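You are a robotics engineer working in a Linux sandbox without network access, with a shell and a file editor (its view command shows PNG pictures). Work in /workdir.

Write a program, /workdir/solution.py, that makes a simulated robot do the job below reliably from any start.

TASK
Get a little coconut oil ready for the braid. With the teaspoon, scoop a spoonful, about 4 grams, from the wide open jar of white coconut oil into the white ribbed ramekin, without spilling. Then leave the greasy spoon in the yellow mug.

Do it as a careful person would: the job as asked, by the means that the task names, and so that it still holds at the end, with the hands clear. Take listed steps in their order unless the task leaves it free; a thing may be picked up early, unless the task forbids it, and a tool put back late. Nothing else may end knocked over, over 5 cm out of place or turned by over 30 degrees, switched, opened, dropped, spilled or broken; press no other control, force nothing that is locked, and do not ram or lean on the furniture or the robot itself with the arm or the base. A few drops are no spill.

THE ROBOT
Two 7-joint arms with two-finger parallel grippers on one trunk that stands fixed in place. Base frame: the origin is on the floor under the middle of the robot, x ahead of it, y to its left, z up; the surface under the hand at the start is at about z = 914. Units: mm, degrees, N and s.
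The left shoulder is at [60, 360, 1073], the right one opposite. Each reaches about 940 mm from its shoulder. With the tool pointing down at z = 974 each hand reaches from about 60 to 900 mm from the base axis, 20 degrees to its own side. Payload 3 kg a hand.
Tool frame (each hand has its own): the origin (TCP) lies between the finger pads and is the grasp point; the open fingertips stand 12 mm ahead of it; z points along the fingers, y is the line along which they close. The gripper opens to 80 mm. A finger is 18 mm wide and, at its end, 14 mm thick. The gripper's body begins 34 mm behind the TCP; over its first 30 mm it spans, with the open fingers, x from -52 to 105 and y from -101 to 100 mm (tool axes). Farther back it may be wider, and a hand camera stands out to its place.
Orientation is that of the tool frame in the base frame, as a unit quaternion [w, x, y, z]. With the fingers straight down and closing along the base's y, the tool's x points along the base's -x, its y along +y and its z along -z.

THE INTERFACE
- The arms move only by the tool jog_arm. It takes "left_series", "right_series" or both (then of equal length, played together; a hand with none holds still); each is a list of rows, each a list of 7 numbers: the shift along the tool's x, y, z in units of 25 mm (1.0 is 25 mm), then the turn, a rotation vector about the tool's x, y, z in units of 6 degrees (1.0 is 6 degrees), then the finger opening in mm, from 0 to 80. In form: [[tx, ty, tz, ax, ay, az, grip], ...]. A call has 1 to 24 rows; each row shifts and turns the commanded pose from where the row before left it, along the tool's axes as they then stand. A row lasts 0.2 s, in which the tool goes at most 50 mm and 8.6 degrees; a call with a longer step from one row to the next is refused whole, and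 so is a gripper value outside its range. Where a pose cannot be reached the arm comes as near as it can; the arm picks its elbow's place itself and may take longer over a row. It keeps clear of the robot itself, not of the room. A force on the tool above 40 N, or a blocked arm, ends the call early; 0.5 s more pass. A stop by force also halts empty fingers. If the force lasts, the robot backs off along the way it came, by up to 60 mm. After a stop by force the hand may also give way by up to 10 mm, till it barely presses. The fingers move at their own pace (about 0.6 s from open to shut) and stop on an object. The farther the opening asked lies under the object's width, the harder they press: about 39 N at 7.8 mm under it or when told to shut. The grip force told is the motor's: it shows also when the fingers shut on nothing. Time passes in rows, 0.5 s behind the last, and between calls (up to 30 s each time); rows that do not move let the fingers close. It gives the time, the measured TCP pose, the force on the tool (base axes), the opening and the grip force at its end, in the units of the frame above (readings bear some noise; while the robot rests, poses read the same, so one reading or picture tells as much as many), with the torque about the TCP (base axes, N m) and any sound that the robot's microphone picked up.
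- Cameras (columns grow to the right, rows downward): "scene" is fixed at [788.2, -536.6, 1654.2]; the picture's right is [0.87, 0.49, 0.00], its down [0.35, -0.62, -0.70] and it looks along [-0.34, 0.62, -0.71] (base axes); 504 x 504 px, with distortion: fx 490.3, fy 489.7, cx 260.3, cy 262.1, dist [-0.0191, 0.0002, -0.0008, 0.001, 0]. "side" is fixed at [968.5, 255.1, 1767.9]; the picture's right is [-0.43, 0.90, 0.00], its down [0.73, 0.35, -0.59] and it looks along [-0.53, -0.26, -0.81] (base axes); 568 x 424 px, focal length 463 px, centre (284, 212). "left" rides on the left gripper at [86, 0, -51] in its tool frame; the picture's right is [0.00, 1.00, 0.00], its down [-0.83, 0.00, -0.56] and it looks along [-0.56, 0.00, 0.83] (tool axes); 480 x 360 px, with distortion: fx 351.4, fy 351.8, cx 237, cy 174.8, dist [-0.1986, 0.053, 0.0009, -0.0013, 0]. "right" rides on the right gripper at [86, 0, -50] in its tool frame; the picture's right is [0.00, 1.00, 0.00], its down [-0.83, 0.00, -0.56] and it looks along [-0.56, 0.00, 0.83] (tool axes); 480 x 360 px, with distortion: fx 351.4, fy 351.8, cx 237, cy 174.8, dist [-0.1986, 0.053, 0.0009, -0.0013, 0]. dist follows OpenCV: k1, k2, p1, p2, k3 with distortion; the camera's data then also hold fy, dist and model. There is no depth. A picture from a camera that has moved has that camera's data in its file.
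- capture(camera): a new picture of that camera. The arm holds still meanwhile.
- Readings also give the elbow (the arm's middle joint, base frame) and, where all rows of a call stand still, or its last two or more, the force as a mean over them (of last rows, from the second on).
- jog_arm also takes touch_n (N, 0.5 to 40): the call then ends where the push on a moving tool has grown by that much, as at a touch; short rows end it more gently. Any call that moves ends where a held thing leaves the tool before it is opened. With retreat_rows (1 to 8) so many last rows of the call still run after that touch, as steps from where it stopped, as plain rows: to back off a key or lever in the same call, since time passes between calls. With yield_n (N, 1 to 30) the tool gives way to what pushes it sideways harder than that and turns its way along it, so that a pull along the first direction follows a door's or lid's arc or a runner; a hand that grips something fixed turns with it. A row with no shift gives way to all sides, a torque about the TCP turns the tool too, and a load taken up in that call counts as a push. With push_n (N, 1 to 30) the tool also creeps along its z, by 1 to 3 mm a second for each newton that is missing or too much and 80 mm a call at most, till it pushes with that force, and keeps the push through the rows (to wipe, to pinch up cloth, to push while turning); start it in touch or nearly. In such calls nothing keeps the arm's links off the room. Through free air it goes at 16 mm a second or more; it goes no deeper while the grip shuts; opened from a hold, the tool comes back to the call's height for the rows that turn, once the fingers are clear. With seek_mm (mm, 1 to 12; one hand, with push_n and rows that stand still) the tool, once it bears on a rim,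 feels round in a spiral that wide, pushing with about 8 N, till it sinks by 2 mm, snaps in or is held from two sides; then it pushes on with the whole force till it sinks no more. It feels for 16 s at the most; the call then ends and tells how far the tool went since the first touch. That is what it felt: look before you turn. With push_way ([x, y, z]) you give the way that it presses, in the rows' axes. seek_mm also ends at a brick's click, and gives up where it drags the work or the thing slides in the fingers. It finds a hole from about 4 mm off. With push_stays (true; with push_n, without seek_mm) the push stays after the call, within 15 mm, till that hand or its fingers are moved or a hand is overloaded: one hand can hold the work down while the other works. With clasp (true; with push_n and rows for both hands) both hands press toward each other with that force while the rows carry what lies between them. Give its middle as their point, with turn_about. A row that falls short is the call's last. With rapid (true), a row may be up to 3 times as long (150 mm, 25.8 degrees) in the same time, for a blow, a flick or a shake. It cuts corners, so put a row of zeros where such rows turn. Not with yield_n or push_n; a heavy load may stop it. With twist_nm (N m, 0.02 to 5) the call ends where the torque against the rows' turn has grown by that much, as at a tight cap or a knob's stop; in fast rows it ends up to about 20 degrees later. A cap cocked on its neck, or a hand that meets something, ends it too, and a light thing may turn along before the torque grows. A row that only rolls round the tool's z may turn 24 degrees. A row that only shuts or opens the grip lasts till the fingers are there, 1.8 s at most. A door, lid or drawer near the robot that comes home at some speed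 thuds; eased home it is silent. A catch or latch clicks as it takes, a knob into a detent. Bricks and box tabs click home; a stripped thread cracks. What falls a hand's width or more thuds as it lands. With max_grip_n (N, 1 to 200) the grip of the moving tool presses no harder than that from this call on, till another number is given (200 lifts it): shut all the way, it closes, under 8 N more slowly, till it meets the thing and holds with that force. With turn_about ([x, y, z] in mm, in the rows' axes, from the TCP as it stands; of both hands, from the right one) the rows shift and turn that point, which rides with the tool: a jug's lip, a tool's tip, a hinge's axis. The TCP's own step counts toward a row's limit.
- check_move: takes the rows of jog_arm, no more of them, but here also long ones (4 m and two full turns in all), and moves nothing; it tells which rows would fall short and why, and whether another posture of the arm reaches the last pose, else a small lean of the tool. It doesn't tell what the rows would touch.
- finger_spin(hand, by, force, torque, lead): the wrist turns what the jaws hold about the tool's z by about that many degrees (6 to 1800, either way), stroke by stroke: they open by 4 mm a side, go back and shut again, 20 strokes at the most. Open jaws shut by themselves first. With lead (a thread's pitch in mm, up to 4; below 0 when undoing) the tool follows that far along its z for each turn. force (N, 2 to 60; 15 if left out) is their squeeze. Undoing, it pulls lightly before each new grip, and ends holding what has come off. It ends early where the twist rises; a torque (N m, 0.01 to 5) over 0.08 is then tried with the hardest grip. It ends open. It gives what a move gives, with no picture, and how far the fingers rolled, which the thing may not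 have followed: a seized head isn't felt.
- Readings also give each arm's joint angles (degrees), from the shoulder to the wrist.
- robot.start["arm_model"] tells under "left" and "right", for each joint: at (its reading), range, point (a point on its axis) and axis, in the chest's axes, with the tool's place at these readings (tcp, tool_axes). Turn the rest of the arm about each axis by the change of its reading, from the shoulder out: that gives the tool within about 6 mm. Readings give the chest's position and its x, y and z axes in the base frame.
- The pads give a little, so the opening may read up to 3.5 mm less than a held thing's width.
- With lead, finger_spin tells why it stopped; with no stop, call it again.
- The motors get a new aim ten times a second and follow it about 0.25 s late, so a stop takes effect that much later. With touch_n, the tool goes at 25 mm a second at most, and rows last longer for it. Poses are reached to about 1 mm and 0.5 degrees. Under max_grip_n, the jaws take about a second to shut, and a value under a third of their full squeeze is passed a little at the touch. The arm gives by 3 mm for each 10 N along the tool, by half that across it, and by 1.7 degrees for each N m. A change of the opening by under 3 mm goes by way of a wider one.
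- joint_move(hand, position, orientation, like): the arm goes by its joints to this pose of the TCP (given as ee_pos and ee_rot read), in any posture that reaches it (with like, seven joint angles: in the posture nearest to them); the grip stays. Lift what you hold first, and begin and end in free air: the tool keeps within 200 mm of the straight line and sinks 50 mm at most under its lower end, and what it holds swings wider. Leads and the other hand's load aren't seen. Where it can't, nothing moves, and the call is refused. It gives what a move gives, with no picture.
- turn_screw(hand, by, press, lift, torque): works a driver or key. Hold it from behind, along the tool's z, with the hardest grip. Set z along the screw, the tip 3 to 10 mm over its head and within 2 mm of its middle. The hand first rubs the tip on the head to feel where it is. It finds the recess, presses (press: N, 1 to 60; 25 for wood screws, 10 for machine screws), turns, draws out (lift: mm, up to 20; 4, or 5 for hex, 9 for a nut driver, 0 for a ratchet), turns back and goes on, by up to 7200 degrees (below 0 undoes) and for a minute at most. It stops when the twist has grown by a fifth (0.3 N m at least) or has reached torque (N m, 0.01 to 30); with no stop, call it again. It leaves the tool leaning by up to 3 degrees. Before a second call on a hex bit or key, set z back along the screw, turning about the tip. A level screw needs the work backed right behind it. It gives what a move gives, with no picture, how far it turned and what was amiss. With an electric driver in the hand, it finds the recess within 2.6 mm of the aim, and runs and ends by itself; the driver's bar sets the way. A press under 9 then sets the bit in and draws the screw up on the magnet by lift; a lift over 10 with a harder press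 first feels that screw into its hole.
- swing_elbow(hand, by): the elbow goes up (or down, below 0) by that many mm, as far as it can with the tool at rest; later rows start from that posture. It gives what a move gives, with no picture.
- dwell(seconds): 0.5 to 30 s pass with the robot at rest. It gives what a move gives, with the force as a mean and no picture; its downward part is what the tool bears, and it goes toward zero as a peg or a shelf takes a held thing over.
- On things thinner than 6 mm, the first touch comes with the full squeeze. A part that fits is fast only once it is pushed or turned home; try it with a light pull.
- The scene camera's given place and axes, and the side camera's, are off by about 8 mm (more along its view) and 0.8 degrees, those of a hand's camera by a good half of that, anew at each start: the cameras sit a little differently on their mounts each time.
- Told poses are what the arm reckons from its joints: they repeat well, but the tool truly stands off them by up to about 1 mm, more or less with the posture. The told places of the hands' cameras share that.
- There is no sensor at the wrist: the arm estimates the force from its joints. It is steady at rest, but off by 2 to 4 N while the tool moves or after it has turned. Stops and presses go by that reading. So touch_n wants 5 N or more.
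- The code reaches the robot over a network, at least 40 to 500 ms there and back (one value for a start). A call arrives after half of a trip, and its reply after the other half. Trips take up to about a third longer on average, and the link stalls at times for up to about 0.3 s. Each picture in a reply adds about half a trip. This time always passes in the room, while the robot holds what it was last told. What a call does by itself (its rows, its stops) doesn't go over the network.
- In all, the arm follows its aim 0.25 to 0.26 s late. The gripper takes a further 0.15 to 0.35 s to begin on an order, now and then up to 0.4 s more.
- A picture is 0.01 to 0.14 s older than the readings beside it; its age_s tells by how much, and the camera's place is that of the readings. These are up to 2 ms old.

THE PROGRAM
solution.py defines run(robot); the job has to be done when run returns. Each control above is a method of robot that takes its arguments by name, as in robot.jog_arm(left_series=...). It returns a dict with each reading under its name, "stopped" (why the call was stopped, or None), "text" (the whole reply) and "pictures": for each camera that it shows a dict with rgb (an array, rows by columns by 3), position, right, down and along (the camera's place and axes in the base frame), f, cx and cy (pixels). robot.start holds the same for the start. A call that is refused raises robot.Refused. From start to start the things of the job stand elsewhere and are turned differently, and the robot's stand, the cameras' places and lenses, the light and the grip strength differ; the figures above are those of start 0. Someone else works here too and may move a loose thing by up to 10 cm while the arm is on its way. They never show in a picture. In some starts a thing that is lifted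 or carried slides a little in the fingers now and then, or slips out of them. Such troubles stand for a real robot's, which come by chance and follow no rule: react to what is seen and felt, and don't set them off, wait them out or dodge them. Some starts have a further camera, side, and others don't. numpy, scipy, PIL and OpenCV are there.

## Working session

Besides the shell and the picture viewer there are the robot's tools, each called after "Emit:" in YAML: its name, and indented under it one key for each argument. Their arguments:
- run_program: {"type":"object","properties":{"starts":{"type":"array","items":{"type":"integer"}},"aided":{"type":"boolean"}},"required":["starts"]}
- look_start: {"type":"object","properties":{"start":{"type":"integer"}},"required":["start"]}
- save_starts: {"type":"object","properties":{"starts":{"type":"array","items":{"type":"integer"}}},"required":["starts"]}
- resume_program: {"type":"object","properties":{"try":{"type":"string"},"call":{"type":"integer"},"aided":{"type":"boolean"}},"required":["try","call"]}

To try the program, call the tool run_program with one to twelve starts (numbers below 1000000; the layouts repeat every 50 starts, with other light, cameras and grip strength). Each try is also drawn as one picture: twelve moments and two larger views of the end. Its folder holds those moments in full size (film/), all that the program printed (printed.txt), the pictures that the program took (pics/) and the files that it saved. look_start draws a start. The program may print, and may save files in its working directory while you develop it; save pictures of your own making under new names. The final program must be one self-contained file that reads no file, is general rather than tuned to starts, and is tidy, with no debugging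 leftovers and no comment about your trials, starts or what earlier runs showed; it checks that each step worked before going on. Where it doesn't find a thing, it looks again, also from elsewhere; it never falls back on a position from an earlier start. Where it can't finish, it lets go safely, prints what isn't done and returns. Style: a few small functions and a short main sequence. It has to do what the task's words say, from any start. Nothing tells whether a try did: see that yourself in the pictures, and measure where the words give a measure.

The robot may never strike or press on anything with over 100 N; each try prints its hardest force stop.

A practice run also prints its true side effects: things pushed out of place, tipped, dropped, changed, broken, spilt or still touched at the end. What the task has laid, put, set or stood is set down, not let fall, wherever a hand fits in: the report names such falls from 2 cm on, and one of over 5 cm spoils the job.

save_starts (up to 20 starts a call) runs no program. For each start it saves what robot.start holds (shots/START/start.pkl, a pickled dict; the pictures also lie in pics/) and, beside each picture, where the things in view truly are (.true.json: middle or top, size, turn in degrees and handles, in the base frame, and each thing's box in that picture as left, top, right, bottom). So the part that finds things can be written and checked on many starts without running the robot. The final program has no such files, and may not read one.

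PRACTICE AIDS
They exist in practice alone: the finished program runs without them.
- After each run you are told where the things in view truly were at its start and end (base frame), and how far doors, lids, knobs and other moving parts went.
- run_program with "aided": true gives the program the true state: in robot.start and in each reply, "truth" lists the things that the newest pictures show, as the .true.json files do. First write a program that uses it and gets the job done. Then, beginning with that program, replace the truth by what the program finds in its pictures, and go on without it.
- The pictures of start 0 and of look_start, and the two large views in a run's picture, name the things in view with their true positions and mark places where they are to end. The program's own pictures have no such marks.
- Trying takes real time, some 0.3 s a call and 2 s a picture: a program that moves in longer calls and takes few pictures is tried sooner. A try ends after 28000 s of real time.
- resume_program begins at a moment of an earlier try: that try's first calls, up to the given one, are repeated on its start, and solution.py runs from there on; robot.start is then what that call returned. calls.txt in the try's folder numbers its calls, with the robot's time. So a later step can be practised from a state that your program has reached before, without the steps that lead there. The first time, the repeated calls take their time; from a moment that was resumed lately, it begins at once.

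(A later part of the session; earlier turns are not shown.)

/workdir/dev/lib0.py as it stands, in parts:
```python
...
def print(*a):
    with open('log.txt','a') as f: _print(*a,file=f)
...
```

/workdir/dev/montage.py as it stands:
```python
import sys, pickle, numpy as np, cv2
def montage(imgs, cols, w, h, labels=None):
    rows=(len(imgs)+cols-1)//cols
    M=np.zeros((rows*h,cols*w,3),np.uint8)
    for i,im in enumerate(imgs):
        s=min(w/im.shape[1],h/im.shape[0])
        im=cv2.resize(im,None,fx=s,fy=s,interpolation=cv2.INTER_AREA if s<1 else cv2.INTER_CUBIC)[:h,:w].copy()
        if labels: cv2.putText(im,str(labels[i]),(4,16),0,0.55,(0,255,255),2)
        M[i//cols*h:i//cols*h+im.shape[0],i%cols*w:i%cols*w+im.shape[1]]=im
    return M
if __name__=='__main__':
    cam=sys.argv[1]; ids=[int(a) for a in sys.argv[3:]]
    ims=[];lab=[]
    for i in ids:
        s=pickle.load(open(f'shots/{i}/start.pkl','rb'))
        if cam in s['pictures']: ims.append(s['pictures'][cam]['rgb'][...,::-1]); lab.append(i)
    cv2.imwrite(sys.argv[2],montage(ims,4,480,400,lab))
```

```bash
cd /workdir && ls && wc -l src/*.py dev/*.py && cat src/a_head.py src/b_geom.py
```

```text
dev
pics
runs
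shots
solution.py
src
start0
tmp
   46 src/a_head.py
   78 src/b_geom.py
  140 src/c_arm.py
  173 src/d_see.py
   25 dev/cam.py
    8 dev/crop.py
   24 dev/dbg0.py
    8 dev/dm.py
   20 dev/e1.py
   11 dev/e10.py
   32 dev/e11.py
   76 dev/e12.py
   21 dev/e2.py
    9 dev/e3.py
   23 dev/e4.py
   17 dev/e5.py
   12 dev/e6.py
   17 dev/e7.py
   13 dev/e8.py
   10 dev/e9.py
   10 dev/layouts.py
   78 dev/lib0.py
   17 dev/montage.py
    5 dev/mp.py
   32 dev/off.py
   16 dev/t1.py
   17 dev/t10.py
    5 dev/t11.py
   14 dev/t12.py
    6 dev/t2.py
   17 dev/t3.py
   15 dev/t4.py
   16 dev/t5.py
   10 dev/t6.py
   25 dev/t7.py
   14 dev/t8.py
    8 dev/t9.py
 1068 total
"""Scoop a spoonful of coconut oil from the jar into the ramekin, then leave the spoon in the mug.

Lengths are in mm and angles in degrees. A pose is [x, y, z, heading, pitch]: its x axis points
along the heading, dipped by the pitch, and its z axis points down when the pitch is 0.
"""
from collections import namedtuple
from itertools import product

import cv2
import numpy as np
from scipy.ndimage import map_coordinates
from scipy.spatial.transform import Rotation

COUNTER = 914.0

# A vessel shows as a pale drum (radius ring, from foot up to level), darker within if hollow.
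# Its rim has the radius mouth at the height top, and with its handle it fills the radius bulk.
Vessel = namedtuple("Vessel", "name ring foot level hollow mouth top bulk")
JAR = Vessel("jar", 39.3, COUNTER + 3, COUNTER + 57, False, 35.0, COUNTER + 80, 43.0)
RAMEKIN = Vessel("ramekin", 45.0, COUNTER + 10, COUNTER + 44, True, 42.0, COUNTER + 46, 45.0)
MUG = Vessel("mug", 38.5, COUNTER + 95, COUNTER + 95, True, 37.0, COUNTER + 95, 77.0)
MICROWAVE_TOP = COUNTER + 275

# The teaspoon along its length, bowl last: place, half width, height when it lies face up.
SPOON_PROFILE = np.array([
    (-69, 2.0, 2.0), (-64, 4.4, 2.0), (-50, 4.5, 2.5), (-30, 4.1, 5.5), (-10, 3.3, 10.0), (0, 2.8, 12.0),
    (15, 2.2, 13.5), (23, 2.8, 13.0), (25, 4.2, 12.5), (28, 8.4, 11.8), (32, 11.3, 10.9), (38, 13.4, 10.0),
    (45, 14.5, 9.1), (52, 13.8, 8.7), (58, 11.8, 8.7), (63, 9.4, 8.9), (67, 6.2, 9.0), (70, 1.6, 9.0)])
TIP = np.array([70.0, 0.0, -9.0])

# Balls (x, y, z, radius) that cover the hand, its camera and the last link, in the tool frame.
HAND_BALLS = np.array([(0, y, -55, 24) for y in range(-84, 85, 21)] + [
    (0, -80, -95, 30), (0, 80, -95, 30), (-38, 0, -62, 26), (93, 0, -67, 22), (55, 0, -85, 12),
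    (0, 0, -140, 52), (0, 0, -240, 55)], float)
UPPER_ARM, FOREARM = 327.0, 393.0
Posture = namedtuple("Posture", "balls twist bend span")


class Trouble(Exception):
    """The job cannot be carried on."""


class SpoonLost(Exception):
    """The spoon is not in the fingers as it should be, and has to be taken up anew."""


# ---------------------------------------------------------------- geometry

def wrap(angle):
    return (angle + 180) % 360 - 180


def unit(vector):
    return vector / np.linalg.norm(vector, axis=-1, keepdims=True)


def direction(heading):
    angle = np.radians(heading)
    return np.stack([np.cos(angle), np.sin(angle), np.zeros_like(angle)], -1)


def axes(pose):
    angles = np.asarray(pose, float)[..., 3:5]
    return Rotation.from_euler("ZY", angles, degrees=True).as_matrix() * [1, -1, -1]


def place(pose, points):
    """Points given in the frame of a pose, or of many poses, in the outer frame."""
    pose = np.asarray(pose, float)
    origin = pose[:3] if pose.ndim == 1 else pose[:, None, :3]
    return origin + np.asarray(points, float) @ np.swapaxes(axes(pose), -1, -2)


def pose_with(point, at, heading, pitch):
    """The pose, or poses, with this point of their own at the given place."""
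    pose = np.stack(np.broadcast_arrays(0.0, 0.0, 0.0, heading, pitch), -1)
    pose[..., :3] = at - np.einsum("...ij,...j", axes(pose), point)
    return pose


def raised(pose, height):
    return pose + [0, 0, height, 0, 0]


def in_steps(poses, step, turn):
    """The way through the poses in short steps, without the first pose."""
    way = []
    for start, end in zip(poses, poses[1:]):
        change = end - start
        count = max(np.linalg.norm(change[:3]) / step, np.linalg.norm(change[3:]) / turn, 1)
        way.extend(np.linspace(start, end, int(np.ceil(count)) + 1)[1:])
    return way


def spoon_line(places, flipped=False):
    """Points on the spoon's middle line, in its own frame."""
    height = np.interp(places, SPOON_PROFILE[:, 0], SPOON_PROFILE[:, 2])
    height = 17 - height - 0.085 * places if flipped else height
    return np.stack([places, np.zeros_like(height), -height], -1)


def spoon_half_width(places):
    return np.interp(places, SPOON_PROFILE[:, 0], SPOON_PROFILE[:, 1], left=0, right=0)


class Hold(namedtuple("Hold", "along depth lean turn flipped", defaults=(0, False))):
    """The spoon's place `along` lies `depth` ahead of the TCP; the hand leans back and is turned."""

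    def hand(self, spoon):
        pinch = place(spoon, spoon_line(self.along, self.flipped))
        pitch = spoon[4] * np.cos(np.radians(self.turn)) - self.lean
        return pose_with([0, 0, self.depth], pinch, spoon[3] + self.turn, pitch)

    def spoon(self, hand):
        pitch = (hand[4] + self.lean) * np.cos(np.radians(self.turn))
        pinch = place(hand, [0, 0, self.depth])
        return pose_with(spoon_line(self.along, self.flipped), pinch, hand[3] - self.turn, pitch)


def spoon_balls(spoon):
    places = np.linspace(-62, 60, 14)
    return np.c_[place(spoon, spoon_line(places)), spoon_half_width(places) + 3]
```

```bash
cd /workdir && cat src/c_arm.py
```

```text
# ---------------------------------------------------------------- moving

class Arm:
    def __init__(self, robot, side, room):
        self.robot, self.side, self.room = robot, side, room
        self.sign = 1 if side == "left" else -1
        self.state = robot.start
        self.shoulder = np.add(self.state["chest position"], self.state["arm_model"][side]["point"][0])
        self.opening = 80.0
        self.hold = None

    def read(self, name):
        return np.array(self.state[f"{self.side}_{name}"], float)

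    @property
    def rotation(self):
        return Rotation.from_quat(np.roll(self.read("ee_rot"), -1))

    def unwound(self, pose, twist):
        """The pose's heading, counted so that turning toward it keeps the last joint in its range."""
        x, y = self.shoulder[:2] - pose[:2]
        heading = np.degrees(np.arctan2(y, x)) % 360 + self.sign * (twist - 45)
        return heading + wrap(pose[3] - heading)

    @property
    def pose(self):
        pose = np.r_[self.read("ee_pos"), self.rotation.as_euler("ZYX", degrees=True)[:2]]
        pose[3] = self.unwound(pose, self.read("joint angles")[6] + 45)
        return pose

    def posture(self, pose):
        """How the arm would stand for this pose, with its elbow up."""
        x, y, z = axes(pose).T
        flange, elbow = pose[:3] - 207 * z, self.shoulder
        for _ in range(3):
            offset = unit(np.cross(z, np.cross(elbow - flange, z)))
            wrist = flange + 88 * offset
            span = np.linalg.norm(wrist - self.shoulder)
            out = (wrist - self.shoulder) / span
            ahead = min((UPPER_ARM ** 2 - FOREARM ** 2 + span ** 2) / (2 * span), UPPER_ARM)
            up = np.sqrt(UPPER_ARM ** 2 - ahead ** 2) * unit([0, 0, 1] - out * out[2])
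            elbow = self.shoulder + ahead * out + up
        forearm = [np.r_[wrist + share * (elbow - wrist), 75] for share in (0, 0.25, 0.5, 0.75)]
        return Posture(balls=np.vstack([forearm, np.c_[place(pose, HAND_BALLS[:, :3]), HAND_BALLS[:, 3]]]),
                       twist=wrap(self.sign * np.degrees(np.arctan2(offset @ y, offset @ x)) + 45),
                       bend=np.degrees(np.arccos(unit(wrist - elbow) @ z)), span=span)

    def tips(self, pose):
        """Balls that cover the fingers and the spoon in them."""
        half = self.opening / 2
        balls = [(0, side * y, z, 12) for side in (-1, 1) for y, z in ((half + 8, 2), (half + 20, -24))]
        balls = np.array(balls + (self.hold.balls() if self.hold else []), float)
        return np.c_[place(pose, balls[:, :3]), balls[:, 3]]

    def route(self, goal):
        """The lowest clear way from here to the goal."""
        start = self.pose
        for floor in np.arange(min(start[2], goal[2]), 1360, 20):
            up, over = (raised(pose, max(floor - pose[2], 0)) for pose in (start, goal))
            gaps = [self.room.gap(np.vstack([self.posture(pose).balls, self.tips(pose)]))
                    for pose in [start, goal, *in_steps([up, over], 20, 10)]]
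            if min(gaps[2:]) >= min(12, max(min(gaps[:2]), 4)):
                break
        return [pose for pose, end in ((up, start), (over, goal)) if pose[2] > end[2]] + [goal]

    def rows(self, way):
        point, rotation, rows = self.read("ee_pos"), self.rotation, []
        for pose in way:
            aim = Rotation.from_matrix(axes(pose))
            shift = rotation.inv().apply(pose[:3] - point) / 25
            turn = (rotation.inv() * aim).as_rotvec(degrees=True) / 6
            rows.append(np.r_[shift, turn, self.opening].tolist())
            point, rotation = pose[:3], aim
        return rows

    def reaches(self, poses):
        rows = self.rows(in_steps([self.pose, *poses], 500, 60))[:24]
        return f"{self.side} hand would fall short" not in self.robot.check_move(**{f"{self.side}_series": rows})

    def effort(self, poses):
        """How near the poses bring the arm to things and to its limits; infinite if too near."""
        postures = [self.posture(pose) for pose in poses]
        gap = self.room.gap(np.vstack([p.balls for p in postures]))
        span, twist = max(p.span for p in postures), max(abs(p.twist) for p in postures)
        bend = min(p.bend for p in postures)
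        if gap < 2 or span > 722 or twist > 155 or bend < 30:
            return np.inf
        return np.maximum([20 - gap, span - 670, twist - 120, 55 - bend], 0) @ [6, 2, 2, 2]

    def choose(self, options):
        """The easiest of the (cost, poses, label) options that the arm can do, as (poses, label)."""
        ranked, heading = [], self.pose[3]
        for cost, poses, label in options:
            poses = np.array(poses, float)
            poses[:, 3] += self.unwound(poses[0], self.posture(poses[0]).twist) - poses[0, 3]
            ranked.append((cost + self.effort(poses) + 0.3 * abs(poses[0, 3] - heading), poses, label))
        for cost, poses, label in sorted(ranked, key=lambda option: option[0])[:8]:
            if np.isfinite(cost) and self.reaches([*self.route(poses[0]), *poses[1:]]):
                return poses, label
        return None, None

    def play(self, rows, **limits):
        """Run the rows; False if the arm was stopped."""
        for first in range(0, len(rows), 24):
            self.state = self.robot.jog_arm(**{f"{self.side}_series": rows[first:first + 24]}, **limits)
            if self.hold and (self.read("width") < 1.5 or "left the tool" in (self.state["stopped"] or "")):
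                raise SpoonLost
            if self.state["stopped"]:
                return False
        return True

    def follow(self, poses, step=35, turn=8, **limits):
        """Go through the poses; True if the last one was reached."""
        free = self.play(self.rows(in_steps([self.pose, *poses], step, turn)), **limits)
        return free and np.linalg.norm(self.pose[:3] - poses[-1][:3]) < 5

    def travel(self, goal):
        return self.follow(self.route(goal))

    def set_fingers(self, opening, **limits):
        self.opening = float(opening)
        self.play([[0, 0, 0, 0, 0, 0, self.opening]], **limits)


class Room:
    """Where the things stand."""

    def __init__(self):
        self.centres = {}
        self.microwave = -np.inf

    def gap(self, balls):
        """The least room between the balls and the vessels, the microwave or the counter."""
        x, y, z, radius = balls.T
        beside = [(np.hypot(x - at[0], y - at[1]) - vessel.bulk, vessel.top) for vessel, at in self.centres.items()]
        beside.append((np.maximum(y - self.microwave, 410 - x), MICROWAVE_TOP))
        gaps = [np.hypot(np.maximum(side, 0), np.maximum(z - top, 0)) for side, top in beside]
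        return (np.min([*gaps, z - COUNTER + 8], axis=0) - radius).min()
```

```bash
cd /workdir && cat src/d_see.py
```

```text
# ---------------------------------------------------------------- seeing

class View:
    """A hand camera's picture and where it was taken from. Wood is low in the layers grey and blue."""

    def __init__(self, picture, origin, frame, hidden=()):
        self.lens, self.origin, self.frame = picture, origin, frame
        rgb = cv2.GaussianBlur(picture["rgb"].astype(np.float32), (0, 0), 0.8)
        for ball in hidden:
            radius = picture["f"] * ball[3] / np.linalg.norm(ball[:3] - origin)
            cv2.circle(rgb, self.pixels(ball[:3]).astype(int).tolist(), int(radius), (np.nan,) * 3, -1)
        red, green, blue = np.moveaxis(rgb, -1, 0)
        self.grey = np.minimum((blue + 2) / (red + 12), 0.7)
        self.blue, self.light = np.log(blue + 25), np.log(green + 10)
        self.usual = np.nanmedian(self.light)
        solid = np.nan_to_num(self.grey, nan=0.7)
        self.thin = self.grey - cv2.morphologyEx(solid, cv2.MORPH_OPEN, np.ones((21, 21), np.uint8))

    def pixel_size(self, points):
        return np.linalg.norm(points - self.origin, axis=-1, keepdims=True) / self.lens["f"]

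    def pixels(self, points):
        local = (points - self.origin) @ self.frame
        depth = np.maximum(local[..., 2], 1)
        x, y = local[..., 0] / depth, local[..., 1] / depth
        k1, k2, p1, p2, k3 = self.lens.get("dist", np.zeros(5))
        r = np.minimum(x * x + y * y, 1.5)
        gain = 1 + r * (k1 + r * (k2 + r * k3)) + 2 * np.clip(p1 * y + p2 * x, -0.1, 0.1)
        return np.stack([self.lens["cx"] + self.lens["f"] * (x * gain + p2 * r),
                         self.lens["cy"] + self.lens.get("fy", self.lens["f"]) * (y * gain + p1 * r)], -1)

    def sample(self, layer, points):
        """The layer's value where each point appears; NaN where it is out of sight."""
        columns, rows = np.moveaxis(self.pixels(points), -1, 0)
        return map_coordinates(layer, [rows, columns], order=1, cval=np.nan)

    def contrast(self, layer, inside, outside):
        return self.sample(layer, inside) - self.sample(layer, outside)

    def outer_edge(self, points, normals):
        """How clearly the colour changes across an outline and stays even beyond it."""
        width = 1.5 * self.pixel_size(points[:, :1]) * normals
        colours = [[self.sample(layer, points + k * width) for layer in (self.light, self.blue)] for k in (-1, 1, 3)]
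        across, beyond = np.tanh(5 * np.linalg.norm(np.diff(colours, axis=0), axis=1))
        return across - 0.5 * beyond


def seen_mean(values, least=0.6):
    """The mean of each row over what was in sight, lessened if that is under the least share."""
    count = np.maximum(np.isfinite(values).sum(-1), least * values.shape[-1])
    return np.nansum(values, -1) / count


def grid(*ranges):
    return np.stack(np.meshgrid(*ranges, indexing="ij"), -1).reshape(-1, len(ranges)).astype(float)


def best_fit(score, guesses, steps):
    """Climb from the best of the guesses in ever finer steps: (parameters, score)."""
    values = np.concatenate([score(part) for part in np.array_split(guesses, len(guesses) // 4000 + 1)])
    best, top = guesses[values.argmax()], values.max()
    moves = grid(*[(-step, 0, step) if step else (0,) for step in steps])
    for scale in (1, 0.5, 0.25, 0.12):
        for _ in range(6):
            values = score(best + scale * moves)
            if values.max() <= top:
                break
            best, top = best + scale * moves[values.argmax()], values.max()
    return best, top


def camera_mount(picture, point, rotation, opening):
    """The camera's place and axes in the tool frame, corrected by where it sees the white fingertips."""
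    frame = rotation.inv().apply([picture[axis] for axis in ("right", "down", "along")]).T
    view = View(picture, rotation.inv().apply(picture["position"] - point), frame)

    def border(inset):
        sides = [(y, z) for y in (9.3 + inset, 14 - inset) for z in np.linspace(1, 11, 5)]
        end = [(y, 12 - inset) for y in np.linspace(10.5, 12.8, 5)]
        return np.array([(9, side * (opening / 2 + y), z) for side in (-1, 1) for y, z in sides + end])

    def score(shifts):
        return seen_mean(np.tanh(view.contrast(view.blue, border(0.6) - shifts[:, None], border(-0.6) - shifts[:, None])), 1)

    shift, match = best_fit(score, grid(*[np.arange(-12, 12.1, 1.2)] * 3), (0.6, 0.6, 0.6))
    return view.origin + shift * (match > 0.3), frame, match


def fit_vessel(views, vessel, guesses):
    """The middle at which the vessel's outline best matches the views, and how well it does."""
    outward = direction(np.arange(0, 360, 7.5))

    def edges(view, centres):
        rim = np.c_[centres, np.full(len(centres), vessel.level)][:, None] + vessel.ring * outward
        hollow = 0.3 * np.tanh(view.contrast(view.light, rim - 3 * outward, rim - 12 * outward)) if vessel.hollow else 0
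        rim[np.sum((view.origin - rim) * outward, -1) > 0, 2] = vessel.foot
        width = 2 * view.pixel_size(rim[:, :1]) * outward
        return np.tanh(view.contrast(view.blue, rim - width, rim + width)) + hollow

    return best_fit(lambda centres: seen_mean(np.hstack([edges(view, centres) for view in views]), 0.5),
                    guesses, (2, 2))


def spoon_outline(spoons, places, flipped=False):
    """Points on both edges of the spoon at these places, and the outward directions there."""
    sides, places = np.tile([-1, 1], len(places)), np.repeat(places, 2)
    outline = spoon_line(places, flipped) + np.outer(sides * spoon_half_width(places), [0, 1, 0])
    flare = spoon_half_width(places - 0.5) - spoon_half_width(places + 0.5)
    points = place(spoons, outline)
    return points, place(spoons, outline + unit(np.c_[flare, sides, 0 * flare])) - points


def spoon_match(views, spoons, flipped=False):
    """How well a grey spoon in each of these poses matches the views."""
    points, normals = spoon_outline(spoons, np.r_[-69, np.linspace(-69, 70, 24), 70], flipped)
    values = []
    for view in views:
        width = (0.7 + view.pixel_size(points[:, :1])) * normals
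        inside, outside = (view.sample(view.grey, points + side * width) for side in (-1, 1.3))
        lighter = view.contrast(view.light, points - width, points + 1.3 * width)
        on_pale = 0.5 * np.tanh(4 * np.abs(lighter))
        on_wood = np.tanh(4 * (inside - outside)) + np.clip(2 * lighter + 0.4, -1, 0)
        values.append(np.where(outside > 0.42, on_pale, on_wood) - 3 * np.maximum(0.25 - inside, 0))
    return seen_mean(np.hstack(values), 0.7 / len(views) ** 0.5)


def thinnest(views, points, count):
    """Those of the points that look most like part of a thin grey thing."""
    thin = seen_mean(np.stack([view.sample(view.thin, points) for view in views], -1), 0.5)
    return np.argsort(-thin)[:count]


def fit_lying_spoon(views, spots, flipped=False):
    """The spoon on the counter with its handle over one of the spots: (pose, match)."""
    spots = np.c_[spots, np.full(len(spots), COUNTER - spoon_line(-30.0, flipped)[2])]
    spots = spots[thinnest(views, spots, 250)]
    index, heading = grid(range(len(spots)), range(0, 360, 4)).T
    guesses = pose_with(spoon_line(-30.0, flipped), spots[index.astype(int)], heading, 0)
    return best_fit(lambda spoons: spoon_match(views, spoons, flipped), guesses, (2, 2, 0, 2, 0))


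def fit_leaning_spoon(views, vessel, centre, flipped=False):
    """The spoon with its bowl in the vessel and its handle over the rim: (pose, match)."""
    around = np.arange(0, 360, 4.0)
    rim = np.r_[centre, vessel.top + 2] - vessel.mouth * direction(around)
    likely = thinnest(views, rim - 16 * direction(around) + [0, 0, 8], 6)
    index, turn, pitch, along = grid(likely, range(-48, 49, 8), range(0, 61, 10), range(-50, 21, 8)).T
    guesses = pose_with(spoon_line(along, flipped), rim[index.astype(int)], around[index.astype(int)] + turn, pitch)
    return best_fit(lambda spoons: spoon_match(views, spoons, flipped), guesses, (2, 2, 2, 2, 3))


def fit_hold(view, hand, hold):
    """The hold after any sliding or tilting of the spoon between the pads, and how well it matches."""
    def score(fits):
        spoons = hold._replace(along=fits[:, 0], lean=fits[:, 1]).spoon(hand)
        spoons[:, :3] += fits[:, 2:] * axes(hand)[:, 1]
        return seen_mean(view.outer_edge(*spoon_outline(spoons, np.linspace(20, 70, 28))), 0.5)

    guesses = [hold.along, hold.lean, 0] + grid(np.arange(-9, 12, 0.6), range(-8, 24), np.arange(-2.4, 2.5, 0.6))
    (along, lean, _), match = best_fit(score, guesses, (0.3, 0.5, 0.3))
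    return hold._replace(along=along, lean=lean), match


def microwave_front(views):
    """The y of the front of the black microwave at the right end of the counter."""
    for y in np.arange(-200.0, -600, -4):
        line = grid(range(520, 900, 10), [y], [COUNTER + 15])
        dark = np.concatenate([np.sign(view.usual - 0.8 - view.sample(view.light, line)) for view in views])
        if seen_mean(dark, 0.1) > 0.2:
            return y
    return -600.0
```

```bash
cd /workdir && cat dev/dbg0.py dev/e12.py dev/off.py
```

```text
import json, time as _time
_print=print
def log(*a):
    with open('log.txt','a') as f: _print(*[np.round(v,1).tolist() if isinstance(v,np.ndarray) else round(float(v),2) if isinstance(v,(float,np.floating)) else v for v in a],file=f)
class Spy:
    def __init__(s,robot):
        s._r=robot; s.start=robot.start; s.Refused=robot.Refused; s.truth={}; s.n=0; s.t=0; s._note(robot.start)
    def _note(s,r):
        for t in r.get('truth',[]): s.truth[t['name']]=t
    def __getattr__(s,name):
        def call(**kw):
            r=getattr(s._r,name)(**kw); s._note(r); s.n+=1
            side='left' if 'left_series' in kw else 'right'
            if name=='jog_arm':
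                s.t=r['time_s']
                q=r[side+'_ee_rot']; e=Rotation.from_quat([*q[1:],q[0]]).as_euler('ZYX',degrees=True)
                log(' ',s.n,side[0],r['time_s'],len(kw[side+'_series']),[round(v) for v in r[side+'_ee_pos']],[round(v) for v in e[:2]],'w',r[side+'_width'],'F',[round(v) for v in r[side+'_wrist_force']],'q',[round(v) for v in r[side+'_joint angles']],r['stopped'] or '',*[k for k in r if 'reach' in k])
            elif name=='check_move':
                if 'fall short' in r['text']: log(' ',s.n,'check',r['text'][:200])
            return r
        return call
    def centre(s,v):
        t=s.truth[{'jar':'coconut oil jar','ramekin':'oil dish','mug':'mug'}[v.name]]; c=np.array(t['centre'][:2])
        return c-18.5*direction(float(t['yaw']))[:2] if v.name=='mug' else c
import pickle
DIP=False
def gaze(target,dist,heading,slant):
    return pose_with(np.array([86,0,-50.])+dist*np.array([-0.5624,0,0.8269]),np.array(target,float),heading,slant-34)
WORK=Hold.at(-10,35)
SCOOP=[(-10,96,50),(-12,61,55),(5,31,55),(20,26,51),(33,31,44),(33,46,33),(32,61,22),(31,76,15),(28,100,15)]
WIPE=[(20,75,50),(20,24,70),(20,7,70),(-15,7,70),(-15,36,70),(0,75,60)]
STOW=[(5,120,65),(24,20,62)]
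def stroke(hold,centre,path,heading):
    return [hold.hand(pose_with(TIP,np.r_[centre,COUNTER+z]+r*direction(heading),heading,p)) for r,z,p in path]
def strokes(hold,centre,path): return [(0,stroke(hold,centre,path,float(h)),h) for h in range(0,360,10)]
def run(robot):
    robot=Spy(robot); room=Room(); R=Arm(robot,'right',room); L=Arm(robot,'left',room); data=[]
    try: work(robot,room,L,R,data)
    except SpoonLost: log('LOST')
    finally: pickle.dump(data,open('data.pkl','wb'))
def work(robot,room,L,R,data):
    room.microwave=-345
    def snap(a,tag):
        r=robot.capture(camera=a.side)
        data.append(dict(tag=tag,side=a.side,pic=r['pictures'][a.side],pos=a.read('ee_pos'),rot=a.read('ee_rot'),width=a.read('width'),truth=dict(robot.truth),hold=a.hold and tuple(a.hold)))
    for a in (L,R): data.append(dict(tag='start',side=a.side,pic=robot.start['pictures'][a.side],pos=a.read('ee_pos'),rot=a.read('ee_rot'),width=a.read('width'),truth=dict(robot.truth)))
    def park(a): a.travel(np.array([330,400*a.sign,1300,180,0.]))
    def spoon():
        t=robot.truth['teaspoon']; return np.r_[t['centre'][:2],914,t['yaw'],0]
    park(R)
    for x,s in ((520,15),(680,25)): L.travel(gaze((x,250,914),460,180,s)); snap(L,'survey')
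    park(L)
    for x,s in ((480,15),(620,22),(760,30)): R.travel(gaze((x,-150,914),490,180,s)); snap(R,'survey')
    for v in (JAR,RAMEKIN,MUG): room.centres[v]=robot.centre(v)
    room.microwave=[t for n,t in robot.truth.items() if 'key' in n][0]['centre'][1]
    def jobs(a): return sum(min(a.effort(o[1]) for o in strokes(WORK,room.centres[v],p)) for v,p in ((JAR,SCOOP),(RAMEKIN,WIPE),(MUG,STOW)))
    def grasp(hold,sp): return [raised(hold.hand(sp),100),hold.hand(sp)]
    J={a:jobs(a) for a in (L,R)}; log('jobs',J[L],J[R])
    def pick(a,hold):
        sp=spoon(); poses,_=a.choose([(0,grasp(hold,sp),0)])
        if poses is None: return False
        a.opening=60.; a.travel(poses[0]); robot.dwell(seconds=1); snap(a,'hover')
        if np.abs(spoon()-sp).max()>3: return False
        a.opening=30.; a.follow([raised(poses[1],16)],step=25); a.follow([poses[1]],step=5,touch_n=6); a.set_fingers(0); a.hold=hold
        a.follow([raised(poses[1],20)]); snap(a,'held'); return True
    for k in range(6):
        sp=spoon()
        a=min((L,R),key=lambda a:J[a]+a.effort(grasp(WORK,sp))); log('direct',a.side,J[a]+a.effort(grasp(WORK,sp)))
        if J[a]+a.effort(grasp(WORK,sp))<min(J.values())+200:
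            park(L if a is R else R)
            if pick(a,WORK): break
            continue
        w=min((L,R),key=J.get)
        b,hold=min(product((L,R),[Hold.at(-10,l,t) for l in (0,20) for t in (0,180)]),key=lambda o:o[0].effort(grasp(o[1],sp))+(o[0] is not w)*20)
        park(L if b is R else R)
        if not pick(b,hold): continue
        opts=[]
        for x,y,h in product((530,590),range(-40,241,40),range(0,360,30)):
            s=np.array([x,y,914,h,0.]); line,half=spoon_line(np.linspace(-62,58,5))
            if room.gap(np.c_[place(raised(s,60),line),half])>40:
                opts.append((w.effort(grasp(WORK,s))+0.1*np.linalg.norm(s[:2]-room.centres[JAR])+0.1*np.linalg.norm(s[:2]-sp[:2]),[raised(hold.hand(s),20),raised(hold.hand(s),1)],s))
        poses,s=b.choose(opts); log('relay',b.side,hold,s)
        b.travel(poses[0]); b.follow([poses[1]],step=5,touch_n=6); b.hold=None; b.set_fingers(30); b.follow([raised(poses[1],80)])
    def look(v,tag):
        poses,_=a.choose([(2*s,[gaze([*room.centres[v],v.top],160,h,s)],0) for h in range(0,360,15) for s in (5,20,35)])
        a.travel(poses[0]); snap(a,tag); room.centres[v]=robot.centre(v)
    look(JAR,'jar')
    poses,h=a.choose(strokes(a.hold,room.centres[JAR],SCOOP)); log('scoop',h)
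    a.travel(poses[0]); snap(a,'prescoop')
    if DIP:
        a.follow(poses[1:2],step=12); a.follow(poses[2:],step=4.5,turn=3.5); snap(a,'load')
    look(RAMEKIN,'ramekin')
    poses,h=a.choose(strokes(a.hold,room.centres[RAMEKIN],WIPE)); log('wipe',h)
    a.travel(poses[0]); snap(a,'prewipe'); a.follow(poses[1:2],step=12); a.follow(poses[2:4],step=4); a.follow(poses[4:],step=12); snap(a,'postwipe')
    look(RAMEKIN,'ramekin2')
    look(MUG,'mug')
    poses,h=a.choose(strokes(a.hold,room.centres[MUG],STOW)); log('stow',h)
    a.travel(poses[0]); a.follow(poses[1:],step=12); log(robot.truth['teaspoon']); a.hold=None; a.set_fingers(20)
    p=poses[1].copy(); p[:3]=place(p,[0,0,-30]); a.follow([p,raised(p,80)],step=12); a.opening=80.
    look(MUG,'mug2'); log(robot.truth['teaspoon']); park(a)
import sys,pickle,glob,time,os
sys.path.insert(0,'dev')
from montage import montage
exec(''.join(open(f).read() for f in sorted(glob.glob('src/*.py'))))
np.set_printoptions(precision=1,suppress=True,linewidth=200)
NAMES={'jar':'coconut oil jar','ramekin':'oil dish','mug':'mug'}
def rot(e): return Rotation.from_quat(np.roll(e['rot'],-1))
def centre(e,v):
    t=e['truth'][NAMES[v.name]]; c=np.array(t['centre'][:2])
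    return c-18.5*direction(float(t['yaw']))[:2] if v.name=='mug' else c
def loadrun(d):
    D=pickle.load(open(d+'/data.pkl','rb')); M={}
    for e in D:
        if e['tag']=='start': M[e['side']]=camera_mount(e['pic'],e['pos'],rot(e),e['width'])
        o,F=M[e['side']][:2]; R=rot(e)
        half=e['width']/2
        balls=[(0,s*y,z,14) for s in (-1,1) for y,z in ((half+8,2),(half+20,-24))]
        e['hand']=np.r_[e['pos'],R.as_euler('ZYX',degrees=True)[:2]]
        if e.get('hold'): e['hold']=Hold(*e['hold']) if len(e['hold'])>3 else Hold(-12,8,*e['hold'][1:])
        balls=np.array(balls,float); balls[:,:3]=e['pos']+R.apply(balls[:,:3])
        e['bare']=View(e['pic'],e['pos']+R.apply(o),R.as_matrix()@F,balls)
        if e.get('hold'): balls=np.vstack([balls,spoon_balls(e['hold'].spoon(e['hand']))])
        e['view']=View(e['pic'],e['pos']+R.apply(o),R.as_matrix()@F,balls); e['tool']=View(e['pic'],o,F)
    return D
def draw(e,pts,im=None,col=(255,0,0),view='view',z=2):
    if im is None: im=cv2.resize(e['pic']['rgb'][...,::-1],None,fx=z,fy=z,interpolation=cv2.INTER_CUBIC)
    for p in e[view].pixels(np.array(pts,float).reshape(-1,3)):
        if np.abs(p).max()<5000: cv2.circle(im,(int((p[0]+.5)*z),int((p[1]+.5)*z)),1,col,-1)
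    return im

def outline(sp,fl=False):
    p=np.linspace(-68.5,70.5,40); return np.vstack([place(sp,spoon_line(p,fl)+np.outer(g*spoon_half_width(p),[0,1,0])) for g in (-1,1)])
```

View /workdir/start0/pics/000_scene.png

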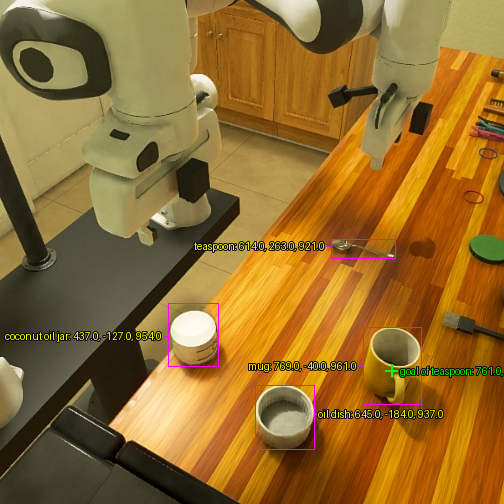

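```bash
cd /workdir && ls runs && ls runs/019_start5 && cat runs/019_start5/log.txt | cut -c1-220 && cat dev/dm.py dev/mp.py dev/montage.py && cat dev/e10.py dev/e9.py
```

```text
002_start0
003_start0
004_start0
005_start0
006_start0
006_start10
006_start17
006_start5
007_start2
008_start2
009_start2
010_start52
011_start52
012_start52
013_start52
014_start52
015_start52
016_start52
017_start2
018_start3
019_start12
019_start3
019_start5
019_start6
calls.txt
data.pkl
film
film.png
log.txt
pics
printed.txt
solution.py
  1 r 1.9 6 [330, -400, 1300] [-180, 0] w 80.0 F [2, 1, 0] q [2, -47, -5, 125, -4, 102, -3] 
  2 l 3.2 3 [464, 250, 1282] [180, -19] w 80.0 F [-1, -1, 1] q [8, -11, 4, 97, 5, 112, 13] 
  4 l 4.9 3 [562, 250, 1268] [180, -10] w 80.0 F [-1, 2, 0] q [7, 0, 4, 88, 2, 101, 12] 
  6 l 7.6 8 [329, 400, 1298] [180, 0] w 80.0 F [0, 0, 2] q [2, -48, -5, 126, -4, 101, -2] 
  7 r 10.7 8 [416, -150, 1311] [180, -19] w 80.0 F [0, 0, 1] q [8, -12, 15, 94, 11, 115, 26] 
  9 r 12.5 3 [508, -150, 1301] [180, -12] w 80.0 F [0, 1, 0] q [7, -1, 16, 84, 5, 108, 24] 
  11 r 14.3 3 [596, -150, 1282] [-180, -4] w 80.0 F [0, 0, 0] q [7, 9, 15, 76, 0, 100, 22] 
jobs inf 76.88
direct left inf
  13 l 16.1 1 [331, 400, 1300] [-180, 0] w 80.0 F [0, 0, 0] q [2, -47, -6, 125, -4, 102, -2] 
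  15 r 19.6 12 [534, 160, 1026] [-129, 0] w 60.2 F [-2, 1, 0] q [28, 33, 26, 82, -15, 69, 5] 
  18 r 24.1 4 [535, 161, 943] [-129, 0] w 30.1 F [1, 1, 2] q [28, 37, 25, 87, -17, 59, 6] 
  19 r 25.7 4 [533, 162, 928] [-129, 0] w 30.1 F [-1, 1, 0] q [28, 38, 24, 88, -18, 57, 7] 
  20 r 27.0 1 [533, 162, 928] [-129, 0] w 5.8 F [-1, 1, 1] q [28, 38, 24, 88, -18, 57, 7] 
  21 r 28.0 1 [533, 161, 946] [-129, 0] w 5.8 F [0, 1, -2] q [28, 37, 25, 88, -17, 59, 6] 
relay right Hold(point=array([-10. ,  -0. , -13.2]), lean=0, turn=0) [530.0, 120.0, 914.0, 300.0, 0.0]
  24 r 31.4 9 [525, 128, 948] [-60, 0] w 5.8 F [0, 0, 0] q [16, 35, 37, 95, -24, 58, -59] 
  25 r 33.0 4 [525, 129, 928] [-60, -1] w 5.8 F [-2, -1, 1] q [17, 36, 36, 96, -25, 56, -59] 
  26 r 34.1 1 [525, 129, 928] [-59, -1] w 29.8 F [-2, 0, 1] q [16, 36, 36, 96, -25, 56, -59] 
  27 r 35.5 3 [525, 128, 1008] [-60, 0] w 29.8 F [-1, -2, 1] q [13, 31, 40, 93, -22, 64, -61] 
direct right 76.88
  28 l 36.4 1 [329, 400, 1300] [-180, 0] w 80.0 F [0, 2, 1] q [2, -48, -5, 126, -4, 102, -2] 
  30 r 38.5 5 [521, 135, 1030] [-59, -35] w 59.8 F [-1, -1, 1] q [36, 38, 29, 75, -46, 93, -51] 
  33 r 42.1 4 [521, 135, 947] [-59, -35] w 29.8 F [-2, -1, 2] q [36, 42, 27, 80, -48, 86, -47] 
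  34 r 43.7 4 [521, 135, 930] [-59, -35] w 29.8 F [1, 0, 1] q [36, 44, 27, 80, -49, 84, -46] 
  35 r 45.0 1 [521, 135, 930] [-59, -35] w 6.1 F [1, 0, 0] q [36, 43, 27, 80, -49, 84, -46] 
  36 r 46.1 1 [522, 135, 950] [-59, -35] w 6.1 F [0, 0, -1] q [36, 42, 27, 79, -48, 86, -47] 
  39 r 49.0 7 [476, 3, 1067] [-60, -29] w 6.1 F [0, 0, -1] q [20, 7, 31, 112, -32, 76, -57] 
scoop 300
  42 r 52.4 6 [465, 24, 1081] [-60, 15] w 6.1 F [1, 0, -5] q [12, 0, 28, 118, 17, 61, -89] 
  45 r 57.3 13 [760, -148, 1034] [-60, -29] w 6.1 F [-1, 0, 0] q [14, 34, 12, 79, -38, 70, -82] 
wipe 270
  48 r 60.1 7 [777, -149, 1059] [-90, 15] w 6.1 F [0, 1, -4] q [-3, 39, 24, 69, -1, 71, -74] 
  50 r 62.0 4 [777, -178, 1020] [-90, 35] w 6.1 F [0, 1, -5] q [-17, 40, 33, 81, 17, 60, -90] 
  51 r 65.6 14 [776, -141, 1003] [-90, 35] w 6.1 F [0, 0, -3] q [-13, 41, 32, 80, 16, 57, -87] 
  52 r 67.5 6 [778, -144, 1067] [-90, 25] w 6.1 F [2, -1, -4] q [-8, 38, 29, 72, 8, 67, -78] 
  55 r 70.5 8 [758, -146, 1035] [-60, -29] w 6.1 F [2, 0, 1] q [13, 34, 14, 79, -39, 70, -81] 
  58 r 73.1 5 [604, -119, 1082] [-60, -29] w 6.1 F [0, 0, -1] q [14, 9, 18, 108, -35, 69, -73] 
stow 300
  61 r 76.1 8 [610, -129, 1115] [-60, 30] w 6.1 F [1, 0, -6] q [-2, 12, 17, 99, 26, 79, -112] 
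  62 r 78.7 9 [618, -143, 1012] [-60, 27] w 6.1 F [-1, 1, -3] q [-1, 17, 17, 106, 23, 67, -116] 
{'name': 'teaspoon', 'centre': [619.0, -145.0, 993.0], 'size': [140.0, 29.0, 14.0], 'yaw': -61.0, 'tilt': 57, 'foot_top_z': [931.0, 1056.0], 'handles': [[614.0, -135.0, 1009.0]]}
  63 r 80.0 1 [618, -143, 1012] [-60, 27] w 20.2 F [0, 1, -3] q [-1, 17, 17, 106, 23, 67, -116] 
  64 r 82.9 10 [624, -155, 1118] [-60, 27] w 20.2 F [1, -1, -4] q [-3, 13, 16, 97, 23, 80, -112] 
  66 r 85.5 8 [605, -118, 1084] [-60, -29] w 79.7 F [-1, -2, -1] q [14, 8, 18, 108, -34, 68, -73] 
{'name': 'teaspoon', 'centre': [618.0, -144.0, 978.0], 'size': [140.0, 29.0, 14.0], 'yaw': -59.0, 'tilt': 57, 'foot_top_z': [915.0, 1041.0], 'handles': [[612.0, -135.0, 994.0]]}
  68 r 90.7 16 [330, -399, 1301] [180, 0] w 79.7 F [1, 2, -3] q [-10, -47, 1, 125, 1, 102, -9] 
import sys,cv2,pickle,glob
sys.path.insert(0,'dev')
from montage import montage
cols=int(sys.argv[1]); sc=float(sys.argv[2]); tags=sys.argv[3].split(','); ims=[];lab=[]
for d in sys.argv[4:]:
    for e in pickle.load(open(d+'/data.pkl','rb')):
        if e['tag'] in tags or tags==['all']: ims.append(e['pic']['rgb'][...,::-1]); lab.append(d.split('/')[1].replace('start','')+' '+e['tag'])
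cv2.imwrite('tmp/m.png',montage(ims,cols,int(480*sc),int(360*sc),lab))
import sys,cv2,os
sys.path.insert(0,'dev')
from montage import montage
out=sys.argv[1]; cols=int(sys.argv[2]); sc=float(sys.argv[3]); fs=sys.argv[4:]
cv2.imwrite(out,montage([cv2.imread(f) for f in fs],cols,int(480*sc),int(360*sc),[(f.split('/')[1]+' ' if f.startswith('runs') else '')+os.path.basename(f)[:-4] for f in fs]))
import sys, pickle, numpy as np, cv2
def montage(imgs, cols, w, h, labels=None):
    rows=(len(imgs)+cols-1)//cols
    M=np.zeros((rows*h,cols*w,3),np.uint8)
    for i,im in enumerate(imgs):
        s=min(w/im.shape[1],h/im.shape[0])
        im=cv2.resize(im,None,fx=s,fy=s,interpolation=cv2.INTER_AREA if s<1 else cv2.INTER_CUBIC)[:h,:w].copy()
        if labels: cv2.putText(im,str(labels[i]),(4,16),0,0.55,(0,255,255),2)
        M[i//cols*h:i//cols*h+im.shape[0],i%cols*w:i%cols*w+im.shape[1]]=im
    return M
if __name__=='__main__':
    cam=sys.argv[1]; ids=[int(a) for a in sys.argv[3:]]
    ims=[];lab=[]
    for i in ids:
        s=pickle.load(open(f'shots/{i}/start.pkl','rb'))
        if cam in s['pictures']: ims.append(s['pictures'][cam]['rgb'][...,::-1]); lab.append(i)
    cv2.imwrite(sys.argv[2],montage(ims,4,480,400,lab))
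import time
def run(robot):
    w,L,R=setup(robot)
    L.grip=6.
    L.go([([520,280,1100],frame(180,0))])
    R.go([([500,-120,1240],frame(-90,0)),([500,-120,1240],frame(-90,56))]); R.snap()
    R.go([([500,-20,1180],frame(-90,56))]); R.snap()
    L.go([([520,280,1100],frame(90,0))]); R.snap()
    R.go([([500,-120,1240],frame(-90,56))]); R.snap()
    for tgt in ([([600,380,930],frame(250,-35)),([600,380,930],frame(315,-35))],[([800,-200,1000],frame(180,0))],[([600,200,1000],frame(180,0))],[([500,-100,1200],frame(180,0))]):
        t=time.time(); r=robot.check_move(left_series=L.rows(tgt,step=2000,turn=170)); print(time.time()-t,{k:v for k,v in r.items()})
def run(robot):
    w,L,R=setup(robot)
    T=w['truth']
    A=170; dish=np.array([628,-73,0.])
    h=np.array([np.cos(np.radians(A)),np.sin(np.radians(A)),0]); s=np.cross([0,0,-1],h)
    L.snap(); calib(L,A)
    def P(l): return [sp_pose(TIP,dish+v[0]*h+[0,0,v[1]]+(v[3]*s if len(v)>3 else 0),A+(v[4] if len(v)>4 else 0),v[2]) for v in l]
    for step,seg in SEGS:
        L.go(P(seg),step=step,turn=6); L.snap(); show(w,('teaspoon','oil dish'))
    L.go([sp_pose(TIP,dish+[0,0,1030]+40*s,A,0)],step=25); L.snap()
```

```bash
cd /workdir && python dev/dm.py 4 0.8 all runs/019_start5 && python -c "
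import cv2; print(cv2.imread('tmp/m.png').shape)"
```

```text
(1440, 1536, 3)
```

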